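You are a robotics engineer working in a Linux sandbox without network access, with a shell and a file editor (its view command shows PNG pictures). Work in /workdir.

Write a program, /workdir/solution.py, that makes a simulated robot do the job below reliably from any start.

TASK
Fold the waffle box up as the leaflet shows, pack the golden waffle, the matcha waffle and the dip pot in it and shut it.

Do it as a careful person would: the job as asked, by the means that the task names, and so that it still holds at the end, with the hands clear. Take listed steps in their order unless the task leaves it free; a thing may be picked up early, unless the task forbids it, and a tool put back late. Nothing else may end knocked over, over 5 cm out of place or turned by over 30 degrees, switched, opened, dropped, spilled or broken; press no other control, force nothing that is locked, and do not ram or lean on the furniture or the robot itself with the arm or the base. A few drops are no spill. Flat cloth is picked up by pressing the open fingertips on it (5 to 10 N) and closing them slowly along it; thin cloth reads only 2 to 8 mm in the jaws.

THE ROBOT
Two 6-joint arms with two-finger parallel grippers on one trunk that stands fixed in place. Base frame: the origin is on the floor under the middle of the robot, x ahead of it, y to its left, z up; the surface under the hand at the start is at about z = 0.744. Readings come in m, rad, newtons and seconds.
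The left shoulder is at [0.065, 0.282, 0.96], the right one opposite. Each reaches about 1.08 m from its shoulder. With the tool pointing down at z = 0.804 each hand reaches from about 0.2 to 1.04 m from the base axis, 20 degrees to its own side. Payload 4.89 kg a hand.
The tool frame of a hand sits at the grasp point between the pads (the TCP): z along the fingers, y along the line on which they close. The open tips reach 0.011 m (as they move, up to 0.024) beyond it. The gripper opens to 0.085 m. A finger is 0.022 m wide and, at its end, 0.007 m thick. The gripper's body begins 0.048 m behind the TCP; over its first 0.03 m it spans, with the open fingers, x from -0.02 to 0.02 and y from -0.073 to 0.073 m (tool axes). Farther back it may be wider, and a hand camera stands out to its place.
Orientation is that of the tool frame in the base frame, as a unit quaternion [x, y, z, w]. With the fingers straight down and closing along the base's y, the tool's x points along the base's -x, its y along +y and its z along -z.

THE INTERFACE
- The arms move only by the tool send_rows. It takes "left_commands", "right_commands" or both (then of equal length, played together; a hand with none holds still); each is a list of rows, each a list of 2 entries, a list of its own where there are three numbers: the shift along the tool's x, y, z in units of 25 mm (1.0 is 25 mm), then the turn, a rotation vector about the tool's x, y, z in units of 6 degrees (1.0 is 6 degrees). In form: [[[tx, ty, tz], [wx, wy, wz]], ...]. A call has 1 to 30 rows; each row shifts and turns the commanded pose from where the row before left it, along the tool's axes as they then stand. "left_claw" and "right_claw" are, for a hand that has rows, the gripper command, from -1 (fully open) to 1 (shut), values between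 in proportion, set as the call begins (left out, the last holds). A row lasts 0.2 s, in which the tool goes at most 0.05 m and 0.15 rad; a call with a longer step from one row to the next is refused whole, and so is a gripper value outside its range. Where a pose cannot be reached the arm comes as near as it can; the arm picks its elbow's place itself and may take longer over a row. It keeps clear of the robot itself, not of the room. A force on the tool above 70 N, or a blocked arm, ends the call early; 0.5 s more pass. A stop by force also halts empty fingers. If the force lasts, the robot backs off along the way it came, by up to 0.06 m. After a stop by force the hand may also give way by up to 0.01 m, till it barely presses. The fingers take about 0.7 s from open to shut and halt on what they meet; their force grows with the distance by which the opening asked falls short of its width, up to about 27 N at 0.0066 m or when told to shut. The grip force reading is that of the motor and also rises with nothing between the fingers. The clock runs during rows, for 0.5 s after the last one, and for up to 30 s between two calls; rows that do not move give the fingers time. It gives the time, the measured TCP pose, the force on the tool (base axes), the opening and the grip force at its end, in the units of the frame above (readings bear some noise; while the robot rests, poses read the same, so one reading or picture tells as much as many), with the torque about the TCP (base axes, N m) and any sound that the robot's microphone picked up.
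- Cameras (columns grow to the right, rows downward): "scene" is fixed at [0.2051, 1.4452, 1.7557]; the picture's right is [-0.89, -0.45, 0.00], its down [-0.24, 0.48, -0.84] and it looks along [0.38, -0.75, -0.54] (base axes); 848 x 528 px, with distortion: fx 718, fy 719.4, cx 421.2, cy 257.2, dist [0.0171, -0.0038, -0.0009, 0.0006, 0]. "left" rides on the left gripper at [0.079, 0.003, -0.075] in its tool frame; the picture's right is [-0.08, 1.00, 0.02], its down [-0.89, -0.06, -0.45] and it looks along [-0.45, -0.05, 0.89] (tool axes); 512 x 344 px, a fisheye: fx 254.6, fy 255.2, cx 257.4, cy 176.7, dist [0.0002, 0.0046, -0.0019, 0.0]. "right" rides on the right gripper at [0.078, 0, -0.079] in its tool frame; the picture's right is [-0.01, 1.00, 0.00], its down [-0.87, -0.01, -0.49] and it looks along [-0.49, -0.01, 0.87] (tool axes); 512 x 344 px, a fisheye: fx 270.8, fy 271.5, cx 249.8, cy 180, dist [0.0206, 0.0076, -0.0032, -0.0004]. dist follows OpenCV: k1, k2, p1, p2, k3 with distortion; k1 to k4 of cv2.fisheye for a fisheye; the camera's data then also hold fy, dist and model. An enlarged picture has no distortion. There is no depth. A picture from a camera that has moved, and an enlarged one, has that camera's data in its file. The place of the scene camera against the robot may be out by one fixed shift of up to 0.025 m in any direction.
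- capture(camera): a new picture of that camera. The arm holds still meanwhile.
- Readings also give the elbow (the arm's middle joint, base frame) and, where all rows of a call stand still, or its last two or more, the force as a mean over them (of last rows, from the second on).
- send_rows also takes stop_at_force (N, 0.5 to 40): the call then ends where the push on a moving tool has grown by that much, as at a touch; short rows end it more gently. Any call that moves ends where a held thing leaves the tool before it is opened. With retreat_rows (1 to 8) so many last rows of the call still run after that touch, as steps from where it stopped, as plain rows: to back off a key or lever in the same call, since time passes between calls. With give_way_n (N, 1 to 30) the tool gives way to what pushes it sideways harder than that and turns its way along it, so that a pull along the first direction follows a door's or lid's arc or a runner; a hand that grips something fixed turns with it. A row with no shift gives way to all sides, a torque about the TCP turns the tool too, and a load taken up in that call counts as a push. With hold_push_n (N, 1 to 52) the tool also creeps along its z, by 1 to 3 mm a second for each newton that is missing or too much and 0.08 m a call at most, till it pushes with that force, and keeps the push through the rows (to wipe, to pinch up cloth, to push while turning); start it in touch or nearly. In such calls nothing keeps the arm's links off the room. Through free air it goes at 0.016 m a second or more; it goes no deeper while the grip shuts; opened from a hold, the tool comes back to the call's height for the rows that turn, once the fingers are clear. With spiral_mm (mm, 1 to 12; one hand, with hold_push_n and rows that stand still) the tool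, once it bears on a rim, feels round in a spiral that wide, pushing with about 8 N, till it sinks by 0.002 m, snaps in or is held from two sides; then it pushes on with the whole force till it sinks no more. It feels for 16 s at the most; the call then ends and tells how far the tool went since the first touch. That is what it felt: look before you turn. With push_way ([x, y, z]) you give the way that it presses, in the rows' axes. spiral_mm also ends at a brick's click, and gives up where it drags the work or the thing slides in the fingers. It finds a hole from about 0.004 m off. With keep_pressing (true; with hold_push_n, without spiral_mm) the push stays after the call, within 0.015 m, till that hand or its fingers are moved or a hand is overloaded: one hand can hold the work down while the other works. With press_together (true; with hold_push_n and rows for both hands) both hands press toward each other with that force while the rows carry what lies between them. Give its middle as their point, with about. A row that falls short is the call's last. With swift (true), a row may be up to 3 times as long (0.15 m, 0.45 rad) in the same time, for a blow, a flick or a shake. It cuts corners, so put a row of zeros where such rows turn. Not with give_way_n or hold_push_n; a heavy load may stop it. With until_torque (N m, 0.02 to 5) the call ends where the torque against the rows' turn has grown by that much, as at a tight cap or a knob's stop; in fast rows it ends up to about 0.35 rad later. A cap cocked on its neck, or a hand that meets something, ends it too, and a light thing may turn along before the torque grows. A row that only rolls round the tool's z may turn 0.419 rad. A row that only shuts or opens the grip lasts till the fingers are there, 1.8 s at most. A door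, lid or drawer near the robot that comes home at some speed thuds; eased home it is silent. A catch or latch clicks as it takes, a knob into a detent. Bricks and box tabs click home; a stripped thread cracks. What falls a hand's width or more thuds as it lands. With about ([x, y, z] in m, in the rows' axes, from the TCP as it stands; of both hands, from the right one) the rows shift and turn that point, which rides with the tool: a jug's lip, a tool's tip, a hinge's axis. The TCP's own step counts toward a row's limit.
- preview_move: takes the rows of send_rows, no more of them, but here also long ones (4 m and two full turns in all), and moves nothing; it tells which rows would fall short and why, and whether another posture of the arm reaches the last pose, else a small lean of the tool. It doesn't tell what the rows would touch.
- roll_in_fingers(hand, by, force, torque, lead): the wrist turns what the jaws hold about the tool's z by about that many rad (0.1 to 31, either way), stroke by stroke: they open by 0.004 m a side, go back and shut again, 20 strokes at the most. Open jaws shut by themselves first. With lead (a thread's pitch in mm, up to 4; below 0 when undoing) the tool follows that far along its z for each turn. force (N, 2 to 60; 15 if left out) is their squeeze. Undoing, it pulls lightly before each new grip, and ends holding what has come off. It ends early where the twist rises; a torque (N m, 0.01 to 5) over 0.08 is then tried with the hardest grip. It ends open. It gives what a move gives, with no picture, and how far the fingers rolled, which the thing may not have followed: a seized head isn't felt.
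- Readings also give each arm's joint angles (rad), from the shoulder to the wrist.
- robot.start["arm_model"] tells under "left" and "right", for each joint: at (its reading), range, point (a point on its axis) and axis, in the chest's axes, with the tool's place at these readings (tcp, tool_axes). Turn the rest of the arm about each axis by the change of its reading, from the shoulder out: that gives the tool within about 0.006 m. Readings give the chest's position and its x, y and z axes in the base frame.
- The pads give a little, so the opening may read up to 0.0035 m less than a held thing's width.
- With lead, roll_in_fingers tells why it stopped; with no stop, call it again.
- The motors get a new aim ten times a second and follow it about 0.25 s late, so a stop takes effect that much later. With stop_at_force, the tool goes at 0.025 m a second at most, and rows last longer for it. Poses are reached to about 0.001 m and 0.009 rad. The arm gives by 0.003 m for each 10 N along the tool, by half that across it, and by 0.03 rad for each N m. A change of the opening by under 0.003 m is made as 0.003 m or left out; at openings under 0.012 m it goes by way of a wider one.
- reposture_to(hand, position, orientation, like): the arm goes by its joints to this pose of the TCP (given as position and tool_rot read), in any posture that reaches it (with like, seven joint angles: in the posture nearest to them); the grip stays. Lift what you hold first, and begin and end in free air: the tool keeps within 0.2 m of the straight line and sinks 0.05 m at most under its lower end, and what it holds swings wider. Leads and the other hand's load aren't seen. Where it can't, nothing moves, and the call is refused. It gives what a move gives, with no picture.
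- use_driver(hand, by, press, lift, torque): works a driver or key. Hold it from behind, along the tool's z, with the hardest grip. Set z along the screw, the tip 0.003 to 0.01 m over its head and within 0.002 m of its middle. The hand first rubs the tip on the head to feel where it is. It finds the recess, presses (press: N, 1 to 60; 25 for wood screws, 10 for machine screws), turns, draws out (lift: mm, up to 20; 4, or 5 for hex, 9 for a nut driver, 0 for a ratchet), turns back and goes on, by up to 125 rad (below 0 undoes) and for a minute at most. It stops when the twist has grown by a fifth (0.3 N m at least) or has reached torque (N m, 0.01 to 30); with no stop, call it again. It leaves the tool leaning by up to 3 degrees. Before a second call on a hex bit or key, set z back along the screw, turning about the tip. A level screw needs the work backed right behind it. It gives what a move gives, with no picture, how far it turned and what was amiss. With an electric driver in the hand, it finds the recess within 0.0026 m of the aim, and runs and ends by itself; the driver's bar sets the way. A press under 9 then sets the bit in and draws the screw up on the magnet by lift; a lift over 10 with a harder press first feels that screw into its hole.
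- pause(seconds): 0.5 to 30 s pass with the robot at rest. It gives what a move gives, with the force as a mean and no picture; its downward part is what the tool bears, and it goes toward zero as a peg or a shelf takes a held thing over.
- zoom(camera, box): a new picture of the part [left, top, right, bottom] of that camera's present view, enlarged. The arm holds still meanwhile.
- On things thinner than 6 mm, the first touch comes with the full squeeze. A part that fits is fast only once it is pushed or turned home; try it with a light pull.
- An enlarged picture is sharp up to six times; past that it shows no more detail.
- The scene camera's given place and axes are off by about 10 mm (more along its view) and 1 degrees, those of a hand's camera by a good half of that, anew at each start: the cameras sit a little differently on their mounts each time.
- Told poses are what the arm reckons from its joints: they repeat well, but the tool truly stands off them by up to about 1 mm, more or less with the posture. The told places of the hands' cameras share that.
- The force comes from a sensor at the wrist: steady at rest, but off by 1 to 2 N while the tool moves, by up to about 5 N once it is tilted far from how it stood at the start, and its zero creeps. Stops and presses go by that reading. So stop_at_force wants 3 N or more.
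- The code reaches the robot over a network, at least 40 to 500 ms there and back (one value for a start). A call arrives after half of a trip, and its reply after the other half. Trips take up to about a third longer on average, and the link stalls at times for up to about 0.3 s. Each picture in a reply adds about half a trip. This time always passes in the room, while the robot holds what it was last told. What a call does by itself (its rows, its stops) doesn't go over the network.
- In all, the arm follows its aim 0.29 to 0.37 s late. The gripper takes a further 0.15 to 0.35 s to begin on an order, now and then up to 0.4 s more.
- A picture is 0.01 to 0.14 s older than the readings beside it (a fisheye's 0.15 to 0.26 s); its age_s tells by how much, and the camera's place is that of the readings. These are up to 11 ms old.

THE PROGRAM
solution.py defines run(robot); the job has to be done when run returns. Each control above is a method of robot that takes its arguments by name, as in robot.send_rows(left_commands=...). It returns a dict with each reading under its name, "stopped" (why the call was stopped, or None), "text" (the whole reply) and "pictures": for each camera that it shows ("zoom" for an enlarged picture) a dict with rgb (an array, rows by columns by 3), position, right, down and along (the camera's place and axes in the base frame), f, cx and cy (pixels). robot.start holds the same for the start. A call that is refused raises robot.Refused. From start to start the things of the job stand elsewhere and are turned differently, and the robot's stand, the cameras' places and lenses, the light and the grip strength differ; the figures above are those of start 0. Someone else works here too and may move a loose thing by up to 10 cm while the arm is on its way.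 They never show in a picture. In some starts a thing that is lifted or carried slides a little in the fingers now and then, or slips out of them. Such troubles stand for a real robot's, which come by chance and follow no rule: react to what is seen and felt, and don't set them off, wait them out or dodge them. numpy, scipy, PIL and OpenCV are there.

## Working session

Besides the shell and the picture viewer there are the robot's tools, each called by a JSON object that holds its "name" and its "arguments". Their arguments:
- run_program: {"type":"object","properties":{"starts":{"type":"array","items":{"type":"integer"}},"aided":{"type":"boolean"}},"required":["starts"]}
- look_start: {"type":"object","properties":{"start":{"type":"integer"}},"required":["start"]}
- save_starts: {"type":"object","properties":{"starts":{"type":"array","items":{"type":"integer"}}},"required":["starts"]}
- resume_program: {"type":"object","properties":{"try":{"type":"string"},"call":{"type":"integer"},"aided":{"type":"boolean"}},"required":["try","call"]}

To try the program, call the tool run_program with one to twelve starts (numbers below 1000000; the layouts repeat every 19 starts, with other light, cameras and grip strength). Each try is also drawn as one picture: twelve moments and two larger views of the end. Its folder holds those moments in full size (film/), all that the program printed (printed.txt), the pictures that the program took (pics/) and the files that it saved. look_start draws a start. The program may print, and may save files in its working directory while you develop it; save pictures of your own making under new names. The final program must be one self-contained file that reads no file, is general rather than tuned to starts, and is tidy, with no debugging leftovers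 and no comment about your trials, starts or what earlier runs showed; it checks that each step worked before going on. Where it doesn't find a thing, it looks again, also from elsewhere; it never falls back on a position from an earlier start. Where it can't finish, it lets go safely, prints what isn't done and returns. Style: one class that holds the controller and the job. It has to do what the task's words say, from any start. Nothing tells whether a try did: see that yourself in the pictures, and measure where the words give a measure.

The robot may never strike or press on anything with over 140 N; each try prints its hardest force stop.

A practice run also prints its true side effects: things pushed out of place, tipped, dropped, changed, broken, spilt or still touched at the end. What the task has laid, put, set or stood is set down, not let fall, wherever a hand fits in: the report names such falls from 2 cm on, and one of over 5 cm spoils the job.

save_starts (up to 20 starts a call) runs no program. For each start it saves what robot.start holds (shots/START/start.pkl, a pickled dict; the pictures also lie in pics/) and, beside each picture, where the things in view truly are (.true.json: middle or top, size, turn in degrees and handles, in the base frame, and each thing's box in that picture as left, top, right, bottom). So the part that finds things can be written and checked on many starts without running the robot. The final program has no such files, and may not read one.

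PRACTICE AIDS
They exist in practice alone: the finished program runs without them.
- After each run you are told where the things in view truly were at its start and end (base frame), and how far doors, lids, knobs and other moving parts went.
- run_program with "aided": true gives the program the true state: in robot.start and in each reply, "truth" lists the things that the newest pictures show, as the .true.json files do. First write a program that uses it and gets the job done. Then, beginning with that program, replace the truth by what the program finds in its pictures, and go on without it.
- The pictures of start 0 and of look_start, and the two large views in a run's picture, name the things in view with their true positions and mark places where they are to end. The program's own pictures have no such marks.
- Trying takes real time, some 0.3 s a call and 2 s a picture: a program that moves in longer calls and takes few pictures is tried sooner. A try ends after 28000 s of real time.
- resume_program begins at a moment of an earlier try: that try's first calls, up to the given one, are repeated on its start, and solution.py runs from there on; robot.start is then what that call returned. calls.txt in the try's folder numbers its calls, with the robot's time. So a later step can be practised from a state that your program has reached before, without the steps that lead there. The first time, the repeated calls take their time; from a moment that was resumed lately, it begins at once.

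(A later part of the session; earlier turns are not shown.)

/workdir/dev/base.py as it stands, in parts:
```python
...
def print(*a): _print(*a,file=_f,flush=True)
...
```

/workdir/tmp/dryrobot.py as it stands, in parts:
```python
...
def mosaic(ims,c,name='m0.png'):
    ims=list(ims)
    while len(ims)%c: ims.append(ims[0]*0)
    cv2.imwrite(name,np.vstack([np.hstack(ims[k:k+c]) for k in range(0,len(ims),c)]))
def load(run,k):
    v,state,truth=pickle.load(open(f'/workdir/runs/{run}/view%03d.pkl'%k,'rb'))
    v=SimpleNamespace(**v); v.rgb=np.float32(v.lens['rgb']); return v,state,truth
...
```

```bash
cd /workdir && cat dev/r_close.py && cat last.sh seg.sh dry.sh && cat tmp/dryrobot.py && cat tmp/t6.py && ls runs | tail -8 && nproc
```

```text
def run(robot):
    s=Job(robot); s.truthframe(); w=75
    RH=turn('x',45)@RFR
    e=lambda a:V(0,np.cos(np.radians(a)),np.sin(np.radians(a)))
    def D(l,q,r=28): return s.on(V(0,76.2,54.7)+142.9*e(90+l)+r*e(90+l+q)+1.5*e(l+q),e(l+q),RH)
    def S(l,b=12,bw=90):
        f=np.radians(90-l); t=np.degrees(f+np.arcsin(b*np.cos(f)/w))
        T=turn('x',bw-90); H=V(0,76.5,1.5)
        return s.W(H+T@(V(0,78.3,56.2-b)-H),T@turn('x',-t)@DOWN,(0,w/2,tiplen(w)))
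    s.go({L:[s.W((0,90,130),turn('x',-45)@RF),s.W((0,170,130),turn('x',-50)@RF),s.W((0,220,130),turn('x',-50)@RF)]},wait=1); s.log('away',L)
    s.go({L:[s.W((0,220,110),turn('x',-55)@DOWN)]},grip={L:w},wait=2); s.log('open',L)
    s.shot((0,50,60),200)
    s.truthframe()
    def U(b,l,t,r=70): return s.W(V(0,76.5,1.5)+53.2*e(b)+r*e(b+l)+1.5*e(b+l-90),turn('x',-t)@DOWN,(0,-w/2-7,tiplen(w)))
    s.go({L:[U(45,15,62),U(60,25,60),U(80,30,58)]},wait=1); s.log('u',L)
    s.go({L:[S(45),S(55)]},wait=1); s.log('s55',L)
    s.shot((0,0,60),160)
    s.nudge(R,(0,0,12),wait=2); s.cmd[R]=s.meas(R); s.log('rup',R)
    s.go({R:[s.W((0,-120,72),RH),s.W((0,-120,125),RH)]}); s.log('round',R)
    s.truthframe()
    s.go({L:[S(68)]},wait=1); s.log('b',L)
    s.shot((0,0,60),160)
    s.truthframe()
    s.go({R:[D(68,q) for q in (40,55,70,90,108)],L:[S(68)]},wait=1); s.log('tuck',R); s.log('',L)
    s.go({R:[D(l,108) for l in (72,76)],L:[S(l) for l in (72,76)]},wait=1); s.log('in',R); s.log('in',L)
    s.go({R:[s.W((0,-100,75),RH),s.W((0,-170,170),RH)]},wait=1); s.log('back',R)
    s.go({L:[S(l) for l in (80,85,90)]},wait=1); s.log('dn',L)
    s.go({L:[S(94)]},wait=1); s.log('dn',L)
    s.r=robot.pause(seconds=20); s.log('held',L)
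    for d in [(0,3,5),(0,3,5),(0,60,130)]:
        s.nudge(L,d,wait=1); s.log('up',L)
    s.nudge(R,(-150,0,0))
    for i in range(3): s.r=robot.pause(seconds=10); s.log('free',L)
    s.shot((0,0,60),160)
#!/bin/bash
# usage: last.sh [grep-pattern] [run prefix]
cd /workdir; n=${2:-$(ls runs | sort -V | tail -1 | cut -d_ -f1)_}
for d in $(ls -d runs/${n}* | sort -V); do echo "== $d"; grep -v '^[0-9]* view ' $d/log.txt | grep -E "${1:-.}" | sed 's/  */ /g; s/\[ /[/g; s/ \]/]/g' | cut -c1-220; done
#!/bin/bash
# usage: seg.sh run t0 t1
awk -v a=$2 -v b=$3 '$1>=a && $1<=b' /workdir/runs/$1/log.txt | grep -v '^[0-9]* view ' | sed 's/  */ /g; s/\[ /[/g; s/ \]/]/g' | cut -c1-200
#!/bin/bash
# usage: dry.sh script starts...
cd /workdir; export OMP_NUM_THREADS=1; f=$1; shift; a=("$@"); n=$(( (${#a[@]}+1)/2 ))
timeout 560 python3 $f "${a[@]:0:$n}" > tmp/o1.txt 2>&1 & timeout 560 python3 $f "${a[@]:$n}" > tmp/o2.txt 2>&1; wait
cat tmp/o1.txt tmp/o2.txt | sed 's/:25\/0//g; s/  */ /g'
import os,sys,pickle,json,time,types
os.chdir('/workdir/tmp'); exec(open('/workdir/solution.py').read())
class Dry:
    def __init__(s,i):
        s.start=pickle.load(open(f'/workdir/shots/{i}/start.pkl','rb'))
        T={}
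        for c in ['scene','left','right']:
            for t in json.load(open(f'/workdir/shots/{i}/pics/000_{c}.true.json'))['things']: T[t['name']]=t
        s.start['truth']=list(T.values()); s.r=dict(s.start); s.r['text']=''; s.r['stopped']=None; s.calls=0
    def send_rows(s,**k):
        r=dict(s.r); s.calls+=1
        for h in HANDS:
            if h+'_commands' in k:
                p=np.array(r[h+'_position']); R=Rotation.from_quat(r[h+'_tool_rot'])
                for t,w in k[h+'_commands']:
                    assert norm(t)<=2 and norm(w)*6<=8.59
                    p=p+R.apply(t)*.025; R=R*Rotation.from_rotvec(np.radians(6)*np.array(w))
                r[h+'_position']=p; r[h+'_tool_rot']=R.as_quat(); n=len(k[h+'_commands'])
                if h+'_claw' in k: r[h+'_gripper_width']=(1-k[h+'_claw'])*.0425
        r['time_s']+=n*.2+.8; s.r=r; return r
    def pause(s,seconds): s.r['time_s']+=seconds; return s.r
    def capture(s,camera):
        p=dict(s.start['pictures'][camera])
        if camera!='scene':
            T=[rigid(r[camera+'_position'],Rotation.from_quat(r[camera+'_tool_rot']).as_matrix()) for r in (s.start,s.r)]; T=T[1]@inv(T[0])
            p['position']=apply(T,np.array(p['position']))
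            for k in ('right','down','along'): p[k]=T[:3,:3]@p[k]
        return {'pictures':{camera:p}}
def topmap(s,views,extra=()):
    g=s.table_grid(); acc=np.zeros(g.shape); n=np.zeros(g.shape[:2])+1e-6
    for v in views:
        m=s.in_sight(v,g); acc+=sample(v.rgb,project(v.lens,v.eye,g))*m[...,None]; n+=m
    im=np.uint8(np.clip(acc/n[...,None]*1.2,0,255))[:,:,::-1].copy()
    def poly(P,c,cl=False): cv2.polylines(im,[np.int32((P[:,:2]-g[0,0,:2])/4*16)],cl,c,1,cv2.LINE_AA,4)
    if s.corner is not None: poly(apply(level(s.corner),vec((600,0,0),(0,0,0),(0,1200,0))),(0,0,255))
    if s.leaflet is not None: poly(apply(level(s.leaflet),vec((60,210,0),(0,210,0),(0,-210,0),(60,-210,0))),(255,0,0))
    for f in s.foods.values(): poly(apply(level(f.place),vec((1,1,0),(1,-1,0),(-1,-1,0),(-1,1,0))*f.size/2),(255,255,0),True)
    for pl in extra:
        for p in PANELS.values(): poly(apply(level(pl),p.corners),(0,255,0),True)
    return im.transpose(1,0,2)[::-1,::-1][40:280,30:460].copy()
def mosaic(ims,c,name='m0.png'):
    ims=list(ims)
    while len(ims)%c: ims.append(ims[0]*0)
    cv2.imwrite(name,np.vstack([np.hstack(ims[k:k+c]) for k in range(0,len(ims),c)]))
def load(run,k):
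    v,state,truth=pickle.load(open(f'/workdir/runs/{run}/view%03d.pkl'%k,'rb'))
    v=SimpleNamespace(**v); v.rgb=np.float32(v.lens['rgb']); return v,state,truth
def restore(run,k):
    v,state,truth=load(run,k); s=WaffleBoxJob(Dry(0)); s.__dict__.update(state); s.reply=dict(truth=truth or [],time_s=0); s.note=print; s.keep=lambda v:0; return s,v
ROOMS=pickle.load(open('/workdir/tmp/rooms.pkl','rb'))
def job(i,quiet=True):
    s=WaffleBoxJob(Dry(i)); s.keep=lambda v:0; s.note=(lambda *a:0) if quiet else print
    for h in HANDS: s.view(h)
    s.place,s.corner,s.leaflet=[np.array(a,float) for a in ROOMS[i%19]]
    t=s.truth('waffle box'); s.place=np.r_[np.array(t['centre'])*1e3-1.5*Z,t['yaw']]
    for n in FOODS:
        t=s.truth(n)
        if t: s.foods[n]=SimpleNamespace(place=vec(t['centre'][0]*1e3,t['centre'][1]*1e3,s.place[2],t['yaw']),size=np.array(t['size'])*1e3)
    return s
def sketch(s,extra=(),text='',arms=()):
    im=np.full((250,380,3),40,np.uint8)
    px=lambda P:np.int32(np.c_[(950-P[:,1])/4.5,(1300-P[:,0])/4.5]*16)
    def poly(P,c,cl=False): cv2.polylines(im,[px(P)],cl,c,1,cv2.LINE_AA,4)
    poly(apply(level(s.corner),vec((700,0,0),(0,0,0),(0,1200,0),(700,1200,0))),(0,0,255),True)
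    poly(apply(level(s.leaflet),vec((150,210,0),(0,210,0),(0,-210,0),(150,-210,0))),(255,255,255),True)
    for n,f in s.foods.items(): poly(apply(level(f.place),vec((1,1,0),(1,-1,0),(-1,-1,0),(-1,1,0))*f.size/2),{'g':(0,160,255),'m':(0,200,100),'d':(255,255,255)}[n[0]],True)
    for pl,c in [(s.place,(120,160,200))]+[(e,(0,255,0)) for e in extra]:
        for p in PANELS.values(): poly(apply(level(pl),p.corners),c,True)
    for a in arms:
        for c,r in zip(a.centres[0],a.radii): cv2.circle(im,tuple(int(v) for v in px(c[None])[0]),int(r/4.5*16),(255,200,100),1,cv2.LINE_AA,4)
    for h in HANDS: poly(ARM_BASE*MIRROR[h]+927*np.c_[cos(np.arange(-90,91,5)),sin(np.arange(-90,91,5)),np.zeros(37)],(90,90,90))
    cv2.putText(im,text,(3,243),0,.45,(255,255,255),1,cv2.LINE_AA); im[:,-1]=im[-1]=150
    return im
exec(open('/workdir/tmp/dryrobot.py').read())
J=WaffleBoxJob
J.force=lambda s,h: 40*Z
J.load=lambda s,w: vec(5,0)
J.fit_box=lambda s,*a,**k: 1
J.check=lambda s,h,n: s.inspect(h)
J.trace=J.log=lambda *a:0
ims=[]
for i in map(int,sys.argv[1:]):
    s=job(i); out=[]; t0=time.time()
    s.note=lambda *a: a[0].startswith('pressed') or out.append(' '.join(map(str,a)))
    s.move({hand: [rigid(Z * max(0, REST_HEIGHT - aim[2, 3])) @ aim] for hand, aim in s.aim.items()})
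    p0=s.place.copy()
    for f,*a in steps(s):
        out.append('|'+(''.join(w[0] for w in a[0].split()) if a and isinstance(a[0],str) else f.__name__[:5]))
        try: f(*a)
        except RuntimeError as e: out.append('FAIL '+str(e))
    txt=' '.join(out).replace('team ','').replace(' room ',':').replace(' cost ','/').replace('left','L').replace('right','R').replace(' hold 0','')
    import re; print(i,'%.0fs sim %.0f'%(time.time()-t0,s.reply['time_s']),re.sub(r' hold \d+','*',txt),flush=True)
    p1=s.place; s.place=p0; ims.append(sketch(s,[p1],str(i)))
    cv2.imwrite('sk%d.png'%i,ims[-1])
046_start25
047_start1
047_start2
048_start2
049_start1
049_start2
050_start1
050_start2
2
```

View /workdir/start0/pics/000_scene.png

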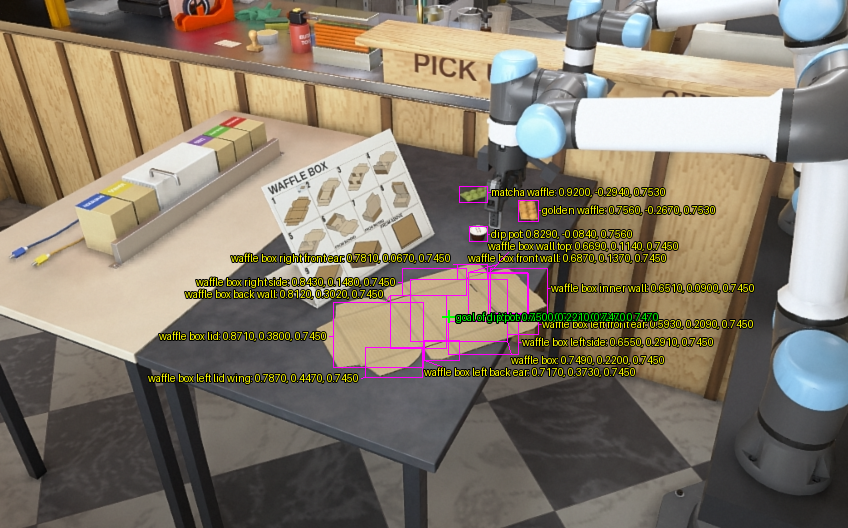

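```bash
cd /workdir && ./seg.sh 050_start2 130 900 | grep -v -E "fit_box|pressed to" | cut -c1-170 | head -120
```

```text
134 STEP fold_up ('left side',)
134 team right room 25 cost 0 hold 1
150 press l at [0.7 -0.9 7.7] err [5.6 -0.4 24.6] F [-1.9 1.1 47.1] w0.0 true-est [-0.3 -1.1 0.2] yaw 0.2 t0
177 sw r [58.2 8.3] F [-0.7 0.1] 
179 sw r [58.1 0.2] F [0.4 6.5] 
181 sw r [51.8 -0.5] F [9.3 4.3] 
182 sw r [51.4 -0.8] F [15.5 5.] 
185 sw r [58.4 7.6] F [-0.6 0.1] LS=17.8
187 sw r [51.6 -0.6] F [1. 2.7] 
190 sw r [-20.9 39.2] F [0.6 3.8] LS=119.3
193 sw r [51.3 74.5] F [-0.6 -0.2] LS=60.8
201 sw r [-31.8 27.6] F [11.9 5.5] LBE=-19 LFE=-19.1 LS=143.8
202 sw r [-33.5 25.3] F [11.4 6.4] LBE=-28 LFE=-28 LS=147.2
206 sw r [-33.9 24.8] F [9.8 5.5] LBE=-32.8 LFE=-32.8 LS=148.1
211 sw r [-33.7 25.2] F [6.6 4.3] LBE=-35.3 LFE=-35.3
221 sw r [24.1 84.4] F [0.3 -0.3] LBE=-17.6 LFE=-17.6 LS=87.4
227 CHECK left side 87.4 
227 STEP fold_up ('right side',)
227 move by [-88.1 43.6 0. 25.2] from 9
237 slide left room 25 cost 0
268 team left room 25 cost 0 hold 1
292 press r at [-0.2 0.2 7.5] err [4. -1.1 28.2] F [-3.7 0.1 47.8] w0.0 true-est [-1.2 -0.2 0.2] yaw 0.4 t0
308 sw l [60.4 8.7] F [-0. 0.3] 
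310 sw l [60.3 0.4] F [0.2 4.8] 
312 sw l [51.5 -0.4] F [3.5 1.1] 
314 sw l [50.7 0.6] F [13.1 -0.1] RS=1.4
316 sw l [59.9 8.6] F [-0. -0.2] RS=17.7
318 sw l [52.8 0.2] F [0.6 0.1] 
322 sw l [-18.2 40.8] F [2.1 4.] RS=115
324 sw l [53.1 75.3] F [0.3 -0.2] RS=58.6
332 sw l [-29.7 29.1] F [8. 4.6] RBE=-12.9 RFE=-12.9 RS=141.3
333 sw l [-31.6 26.8] F [9.1 6.6] RBE=-21.7 RFE=-21.8 RS=144.7
335 sw l [-32.7 25.2] F [8.1 8.3] RBE=-27.9 RFE=-27.9 RS=147.1
342 sw l [-33.5 24.6] F [6.7 6.8] RBE=-35.1 RFE=-35.2 RS=148.5
351 sw l [-33.6 24.8] F [5.8 5.7] RBE=-36.2 RFE=-36.2
354 sw l [25.6 85.3] F [0.2 -0.5] RBE=-18.2 RFE=-18.2 RS=86.4
360 CHECK right side 86.4 
360 STEP fold_ear ('right back ear',)
360 team left room 25 cost 0 hold 1
380 press r at [0. 0. 9.4] err [3.4 -0.2 26.6] F [-0. 0.1 45.8] w0.0 true-est [-4.3 -0.8 0.2] yaw -0.4 t0
385 resync left [1.6 -0.3 -0.1] 0.003
403 ear 90 l at [46.5 85.7 25.6] err [0. 0.3 0.6] F [1. 0.8 1.] w0.0 RBE=88.9 RS=90.2 true-est [-0.8 -0.6 0.2] yaw 0.3 t0
412 ear top l at [56.6 42.4 25.3] err [-0.2 0.5 0.3] F [-0.1 0.6 0.4] w0.0 RBE=144.2 RS=85.9 true-est [-0.8 -0.6 0.2] yaw 0.3 t0
420 CHECK right back ear 84.8 RBE=84.8 RS=84.6
420 STEP fold_ear ('left back ear',)
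420 team left room 25 cost 0 hold 1
442 press r at [0. -0.6 9.2] err [5. -1.8 25.9] F [-0.9 0.6 48.4] w0.0 true-est [-1.3 -1.3 0.2] yaw 0.4 t0
465 ear 90 l at [-46.3 86. 25.9] err [0.1 0.6 0.9] F [-0.6 0.9 0.8] w0.0 LBE=88.1 LS=90.2 true-est [-1.4 -1. 0.2] yaw 0.4 t0
474 ear top l at [-56.9 42.3 25.3] err [-0.2 0.4 0.3] F [0.1 -0.1 0.8] w0.0 LBE=142.7 LS=85.1 true-est [-1.4 -1. 0.2] yaw 0.4 t0
481 CHECK left back ear 83.8 LBE=83.8
481 STEP fold_ear ('right front ear',)
481 team left room 24 cost 3 hold 1
505 press r at [26. 35.2 9.4] err [3.4 1.1 29.1] F [-4. -0.7 45.7] w0.0 true-est [-1.2 -0.6 0.2] yaw 0.3 t0
527 ear 90 l at [47.1 -85.1 25.3] err [0.4 0.4 0.3] F [1.1 -1. -1.7] w0.0 RFE=91.1 RS=90.8 true-est [-1.4 -0.8 0.2] yaw 0.4 t0
536 ear top l at [56.6 -41.6 25.6] err [-0. 0.3 0.6] F [0.1 -0.6 -0.9] w0.0 RFE=144.7 RS=84.5 true-est [-1.4 -0.8 0.2] yaw 0.4 t0
544 CHECK right front ear 85.1 RFE=85.1 RS=83.6
544 STEP fold_ear ('left front ear',)
544 team right room 25 cost 4 hold 1
552 resync left [-1.3 -0.8 0.1] 0.007
586 press l at [1.4 0.6 7.5] err [5. -1.7 21.] F [-1.8 0.4 48.] w0.0 true-est [-1.5 -0.8 0.2] yaw 0.4 t0
594 resync right [1.4 -0.6 -0.8] 0.003
617 ear 90 r at [-46.5 -85. 24.7] err [0. 0.4 -0.3] F [-2.5 -2.8 0.4] w0.0 LFE=89.9 LS=90.5 true-est [-0.7 0.5 0.2] yaw 0.4 t0
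627 ear top r at [-55.4 -41.2 24.6] err [1. 1.1 -0.4] F [-0.6 -1.5 0.8] w0.0 LFE=144.6 LS=83.1 true-est [-0.7 0.5 0.2] yaw 0.4 t0
634 >> ['right hand out of reach, approached as far as the arm can: row 13 (row 13: the arm would meet the other arm; short by 0.007 m and 0.035 rad)']
634 TROUBLE the right arm stopped: out of reach
634 STEP fold_ear ('left front ear',)
644 resync right [1.2 -0.7 -0.7] 0.008
654 team right room 25 cost 4 hold 1
670 resync left [0.2 1.5 0.9] 0.005
680 press l at [0.2 -0.2 9.9] err [3.6 -0.7 22.2] F [-0.8 0.8 50.] w0.0 LFE=85.5 LS=82.3 true-est [-0.1 -0.5 0.2] yaw 0.4 t0
698 resync right [-0.5 -0.3 -1.5] 0.004
709 ear 90 r at [-46.9 -85.2 25.3] err [-0.4 0.2 0.3] F [-2.5 -1. 0.1] w0.0 LFE=90 true-est [-0.4 1.1 0.2] yaw 0.4 t0
719 ear top r at [-56.8 -41.7 24.9] err [-0.3 0.3 -0.1] F [-0.1 -0.3 0.7] w0.0 LFE=143.9 LS=80.5 true-est [-0.4 1.1 0.2] yaw 0.4 t0
731 CHECK left front ear 85.7 LFE=85.7
731 STEP break_wall (('front wall', 'wall top', 'inner wall'),)
731 team right room 24 cost 4 hold 0
744 sw r [118. 7.5] F [0. 0.4] 
746 sw r [118.2 0.] F [0. 5.6] 
747 sw r [110.1 -0.4] F [3.8 3.1] 
749 sw r [109.9 -0.4] F [7.5 2.7] 
752 sw r [83.6 29.4] F [4.3 -3.3] FW=12 IW=13 WT=9.6
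754 sw r [12.5 88.6] F [4.1 0.4] FW=75 RFE=87
758 sw r [121.9 97.1] F [1.7 -0.2] FW=34.4 IW=6.5 RFE=85.1 WT=2.9
764 CHECK front wall 34.4 
764 STEP roll_front ()
764 team right room 25 cost 4 hold 1
793 press l at [0.5 0. 9.5] err [5.4 -1.5 21.4] F [-0.6 -0.8 48.8] w0.0 true-est [-0.8 0.6 0.2] yaw 0.3 t0
812 sw r [-29.5 67.5] F [3.4 5.] FW=91.8 IW=31.6 LFE=99 RFE=103.8 WT=42.5
816 sw r [-25.5 46.3] F [-17.8 29.5] FW=88.6 IW=100.7 LFE=89.3 LS=83.8 RFE=89.3 WT=33.9
820 sw r [-18.5 35.8] F [-35. 32.9] FW=89.8 IW=115.2 LS=87.2 RS=87.2 WT=57.7
822 sw r [-16.3 19.2] F [-33.4 23.9] IW=116.7 LS=87.9 RS=87.9 WT=63
825 sw r [-24. 20.] F [-4.5 -0.2] IW=111.8 WT=55.1
830 sw r [-15.1 21.5] F [-37.9 14.3] IW=119.5 WT=60
832 sw r [-14.9 20.2] F [-38.1 26.9] IW=115.7 WT=64.1
836 sw r [-24.1 19.5] F [-4.4 0.2] IW=109.9 WT=55.4
842 sw r [-14. 21.] F [-43.3 14.8] IW=119.4 WT=60.2
844 sw r [-13.5 20.3] F [-41. 28.6] IW=115.2 WT=64.6
848 sw r [-24.1 19.6] F [-2.6 1.6] FW=89 IW=107.5 WT=55.9
849 sw r [-32.9 89.1] F [-1.9 1.5] FW=51.6 IW=71.5 LFE=86 RFE=86 WT=37.6
852 resync right [-1. -0. -1.2] 0.008
861 press r at [6.3 -70.4 56.1] err [2.3 1.5 22.9] F [-1.4 1.1 37.6] w0.0 IW=88.4 LFE=93.8 LS=90.5 RFE=93.8 RS=90.5 WT=33.6 true-est [-0.6 -4. 0.2] yaw 0.3 t0
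872 CHECK front wall 51.5 IW=71.5 LFE=86.4 LS=88.8 RFE=86.8 RS=89.3 WT=36
872 TROUBLE check failed
872 STEP roll_front ()
884 resync right [0.8 0.5 3.] 0.008
895 team right room 25 cost 4 hold 1
```

```bash
cd /workdir && grep -n "STEP" runs/050_start1/log.txt | cut -c1-80; ls runs/050_start1 | head -8; ls runs/050_start1/*.pkl | wc -l; ls runs/050_start2/*.pkl | wc -l; tail -3 runs/050_start2/calls.txt | cut -c1-200
```

```text
24:119 STEP fold_up ('right side',)
48:213 STEP fold_up ('left side',)
84:353 STEP fold_ear ('left back ear',)
94:424 STEP fold_ear ('right back ear',)
102:461 STEP fold_ear ('left front ear',)
115:539 STEP fold_ear ('right front ear',)
122:574 STEP break_wall (('front wall', 'wall top', 'inner wall'),)
134:600 STEP roll_front ()
148:646 STEP break_wall (('back wall', 'lid', 'flap'),)
165:716 STEP break_wall (('back wall', 'lid', 'flap'),)
183:777 STEP raise_back_wall ()
191:804 STEP lay_lid ()
198:832 STEP fold_up ('right wing',)
214:892 STEP fold_up ('right wing',)
231:969 STEP fold_up ('right wing',)
248:1033 STEP fold_up ('right wing',)
276:1129 STEP fold_up ('left wing',)
295:1178 STEP fold_up ('left wing',)
320:1271 STEP fold_up ('flap',)
calls.txt
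film
film.png
log.txt
pics
printed.txt
solution.py
view001.pkl
51
42
370 1158.2 s send_rows
371 1159.5 s send_rows
372 1160.8 s send_rows
```

```bash
cd /workdir && ./seg.sh 050_start2 895 1000 | grep -v -E "fit_box|pressed to" | cut -c1-170; echo; ./seg.sh 050_start1 574 835 | grep -v -E "pressed to" | cut -c1-170; grep -E " (76[0-9]|79[0-9]|80[0-9])\.[0-9] s" runs/050_start2/calls.txt
```

```text
895 team right room 25 cost 4 hold 1
913 press l at [0.6 -0.3 9.6] err [5.2 -1.4 21.6] F [0.4 -2. 46.2] w0.0 true-est [-1.1 -0. 0.2] yaw 0.3 t0
938 sw r [-31.7 62.9] F [-2.1 0.7] 
942 sw r [-17. 25.8] F [-2.7 0.9] FW=42 LFE=85.7 RFE=85.7 WT=36.9
945 sw r [-0. 11.8] F [-2.8 1.2] FW=30.6 IW=68.6 WT=35.3
947 sw r [0.7 5.9] F [-2.2 5.6] FW=22.9 IW=71.3
951 sw r [-22.9 19.] F [-2.5 0.5] FW=38.3 IW=69.7
953 sw r [-31.6 89.2] F [-2.4 0.6] 
954 resync right [0.3 -0.3 -1.5] 0.001
963 press r at [5.7 -73.8 52.4] err [1.7 -0.3 23.] F [-2.6 -1. 37.] w0.0 FW=27.3 IW=87.3 LFE=87.7 LS=91.6 RFE=87.7 RS=91.6 WT=42.6 true-est [-0.1 0.6 0.2] yaw 0.5 t0
974 resync right [0.4 0.3 1.6] 0.009
976 CHECK front wall 38.4 FW=38.4 IW=71.4 LFE=85.7 LS=88.9 RFE=85.2 RS=89.2 WT=37.5
976 TROUBLE check failed
976 STEP roll_front ()
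988 resync right [-0.5 1. 3.] 0.006
999 team right room 25 cost 4 hold 1

574 fit_box share 0.77 n 143 rms 0.26 [688.9 136.8 741.3 183.5] true-est [-0.2 -0.2 -0.8] yaw 0.5 t0
574 CHECK right front ear 84.7 RFE=84.7
574 STEP break_wall (('front wall', 'wall top', 'inner wall'),)
574 team left room 25 cost 0 hold 0
583 sw l [117.6 9.1] F [0.6 0.2] 
585 sw l [117.2 -0.1] F [0. 3.5] 
586 sw l [110.1 -0.3] F [6.8 0.4] 
589 sw l [82.7 31.4] F [1.9 0.7] FW=10.3 IW=18.5 WT=8.6
592 sw l [11.9 89.5] F [2. 2.1] FW=71.1 LFE=86 RFE=85.9
595 sw l [121.5 98.7] F [0.3 0.3] FW=32.3 IW=10.9 LFE=84.4 RFE=84.7 WT=2.8
599 resync left [0.4 -0.9 1.7] 0.010
600 fit_box share 0.60 n 116 rms 0.42 [690.2 133.7 741.3 183.5] true-est [0.2 -0.4 -0.8] yaw 0.5 t0
600 CHECK front wall 32.3 
600 STEP roll_front ()
600 team left room 25 cost 4 hold 0
609 resync left [0.5 0.8 1.2] 0.009
615 sw l [-32.4 65.6] F [2.5 2.6] FW=91.6 IW=29.9 LFE=101 RFE=100.5 WT=47.2
618 sw l [-21.4 28.3] F [-8. 1.7] FW=88.8 IW=72.2 LFE=89.5 LS=89.2 RFE=89.5 RS=89.2 WT=90.2
622 sw l [-5.6 15.8] F [-13.3 5.2] FW=89.7 IW=107 WT=69.8
624 >> ['heard: click, click']
624 sw l [-4.4 9.5] F [-11.5 12.6] IW=98.8 WT=81.1
628 sw l [-23. 19.6] F [1.2 -0.8] IW=98
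629 sw l [-31.6 89.7] F [1.2 -0.8] 
637 press l at [7.1 -73.4 54.5] err [-3.1 0.7 17.2] F [1.6 -0.2 40.1] w0.0 IW=84.4 WT=94.8 true-est [1.5 -11.5 -0.8] yaw -1.5 t0
646 fit_box share 0.86 n 98 rms 0.18 [688.6 144.6 741.3 181.9] true-est [0.6 -0.4 -0.8] yaw 0.1 t0
646 CHECK front wall 89.5 
646 STEP break_wall (('back wall', 'lid', 'flap'),)
646 team right room 25 cost 8 hold 1
660 resync right [-2.9 1.5 -1.] 0.012
677 press l at [0.6 0.2 5.8] err [-2.3 1.7 23.2] F [-0.1 0.9 47.6] w0.0 true-est [0.6 0.6 -0.8] yaw 0.1 t0
684 fit_box share 0.67 n 121 rms 0.29 [688.5 143.3 741.3 181.8] true-est [0.5 -0.7 -0.8] yaw 0.2 t0
694 sw r [247.1 8.1] F [0.2 -0.3] 
695 sw r [247.4 -0.3] F [0.1 4.9] 
697 sw r [240. -0.5] F [4.5 1.5] 
698 sw r [239.7 -0.6] F [6.9 1.4] 
701 sw r [213.4 30.6] F [-0.4 -4.4] LF=6.8
706 sw r [44.6 209.4] F [0.1 -4.6] 
712 sw r [251.2 147.7] F [0.2 -2.5] 
716 fit_box share 0.23 n 51 rms 0.33 [687.2 157.7 741.3 181.5] true-est [-1.7 2.7 -0.8] yaw 0.5 t0
716 CHECK back wall 0.1 
716 TROUBLE check failed
716 STEP break_wall (('back wall', 'lid', 'flap'),)
728 fit_box share 0.50 n 108 rms 0.60 [687.7 153.9 741.3 181.5] true-est [-0.3 -1.1 -0.8] yaw 0.5 t0
728 team right room 25 cost 4 hold 1
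743 press l at [0.5 0.1 5.6] err [-3.9 -0.3 22.5] F [2.2 0.2 47.6] w0.0 true-est [-0.3 -1.1 -0.8] yaw 0.5 t0
748 fit_box share 0.50 n 100 rms 0.52 [689. 152.4 741.3 181.5] true-est [0.9 -2.6 -0.8] yaw 0.5 t0
756 sw r [247.4 7.9] F [-0.1 0.3] 
758 sw r [247.8 -0.4] F [0.4 5.8] 
759 sw r [238.6 -0.6] F [2.2 3.8] 
760 sw r [237.5 -0.5] F [5.9 3.7] 
762 sw r [236.8 -0.6] F [9.7 3.4] 
764 sw r [213.2 30.1] F [-0.3 -4.7] L=4.9 LF=10.9
768 sw r [43.5 208.9] F [-0.1 -4.3] BW=68.3 LBE=88.3 RBE=88.3
774 sw r [251.3 147.1] F [0.1 -2.5] BW=24.8 LBE=84.4 LF=9.5 RBE=83.8
777 fit_box share 0.67 n 126 rms 0.43 [690.1 155.9 741.3 181.2] true-est [2.1 0.9 -0.8] yaw 0.8 t0
777 CHECK back wall 24.8 L=-0.1
777 STEP raise_back_wall ()
777 team right room 24 cost 0 hold 0
791 sw r [98.7 136.5] F [0.7 -1.9] LBE=86.2 L=25 RBE=86.2
794 sw r [2.9 65.] F [1.6 -0.7] BW=87 LBE=89.4 RBE=89.4
798 sw r [247.2 128.9] F [0.2 -0.5] BW=33.7 LBE=85.4 RBE=85.4
804 fit_box share 0.29 n 76 rms 1.46 [693.4 146.7 741.3 178.9] true-est [5.6 -9.2 -0.8] yaw 3.1 t0
804 CHECK back wall 33.7 
804 STEP lay_lid ()
804 team right room 25 cost 0 hold 0
814 sw r [129.5 2.1] F [-0.2 2.] L=-0 RBE=82.2
827 sw r [92. 94.9] F [-0.2 -0.8] BW=1.7 LBE=84.4 L=4.3
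832 fit_box share 0.24 n 50 rms 0.88 [690.2 140.3 741.3 181.4] true-est [1.9 -15.8 -0.8] yaw 0.6 t0
832 CHECK back wall 1.7 
832 STEP fold_up ('right wing',)
832 team right room 25 cost 0 hold 1
239 764.2 s send_rows
240 764.4 s capture
247 790.5 s send_rows
248 791.8 s send_rows
249 793.1 s send_rows
250 798.8 s send_rows
251 799.0 s capture
252 802.1 s send_rows
253 807.0 s send_rows
```

```bash
cd /workdir && cat > tmp/v1.py <<'E'
exec(open('/workdir/tmp/dryrobot.py').read())
ims=[]
for run,k in [('050_start1',17),('050_start1',24),('050_start1',29),('050_start1',36),('050_start1',51),('050_start2',36)]:
    v,st,tr=load(run,k)
    c=np.log(v.rgb+4); ch=c[...,0]-c[...,2]
    print(k,{a:round(b) for a,b in st['angles'].items()}, np.percentile(ch,[10,30,50,70,90]).round(2).tolist())
    ims.append(np.uint8(v.rgb)[...,::-1])
mosaic(ims,3)
E
python3 tmp/v1.py; grep " view " runs/050_start1/log.txt | awk '{printf "%s:%s%s ",$3,$1,substr($4,1,1)}'; echo;  grep " view " runs/050_start2/log.txt | awk '{printf "%s:%s%s ",$3,$1,substr($4,1,1)}'
```

```text
17 {} [-0.1, -0.05, 0.11, 0.36, 0.42]
24 {'right side': 88, 'left side': 88, 'left back ear': 85} [-0.05, -0.02, 0.15, 0.42, 0.48]
29 {'right side': 88, 'left side': 88, 'left back ear': 85, 'right back ear': 85, 'left front ear': 85, 'right front ear': 85, 'front wall': 33, 'wall top': 3, 'inner wall': 3} [-0.11, -0.08, 0.03, 0.36, 0.47]
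36 {'right side': 90, 'left side': 90, 'left back ear': 84, 'right back ear': 82, 'left front ear': 90, 'right front ear': 90, 'front wall': 90, 'wall top': 95, 'inner wall': 84, 'back wall': 48, 'lid': 7, 'flap': 0} [-0.05, -0.01, 0.1, 0.4, 0.44]
51 {'right side': 90, 'left side': 90, 'left back ear': 84, 'right back ear': 82, 'left front ear': 90, 'right front ear': 90, 'front wall': 90, 'wall top': 95, 'inner wall': 85, 'back wall': 13, 'lid': 0, 'flap': 62, 'floor': 13, 'right wing': 94, 'left wing': 88} [-0.05, 0.0, 0.09, 0.39, 0.52]
36 {'left side': 89, 'right side': 89, 'right back ear': 85, 'left back ear': 84, 'right front ear': 87, 'left front ear': 86, 'front wall': 52, 'wall top': 36, 'inner wall': 72, 'back wall': 0, 'lid': 0} [-0.1, -0.07, 0.08, 0.34, 0.4]
1:0l 2:0r 3:16l 4:24l 5:29l 6:29r 7:44r 8:51r 9:57r 10:57l 11:77r 12:84r 13:88r 14:104l 15:111l 16:119l 17:154l 18:213l 19:242l 20:268l 21:293l 22:353l 23:391r 24:424r 25:461r 26:507l 27:539l 28:574l 29:600l 30:646l 31:684r 32:716r 33:728l 34:748r 35:777r 36:804r 37:832r 38:868r 39:910l 40:945r 41:988l 42:1013r 43:1052l 44:1079r 45:1129r 46:1178r 47:1198l 48:1222r 49:1271r 50:1311r 51:1344r 
1:0l 2:0r 3:13l 4:19l 5:30l 6:30r 7:46r 8:53r 9:60r 10:60l 11:82r 12:92r 13:97r 14:109l 15:115l 16:134l 17:161r 18:227r 19:244l 20:268l 21:297l 22:360l 23:386l 24:420l 25:446l 26:481l 27:509l 28:544l 29:595r 30:654l 31:686r 32:731r 33:764r 34:799r 35:872r 36:895l 37:919r 38:976r 39:999l 40:1025r 41:1088l 42:1115r 
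```

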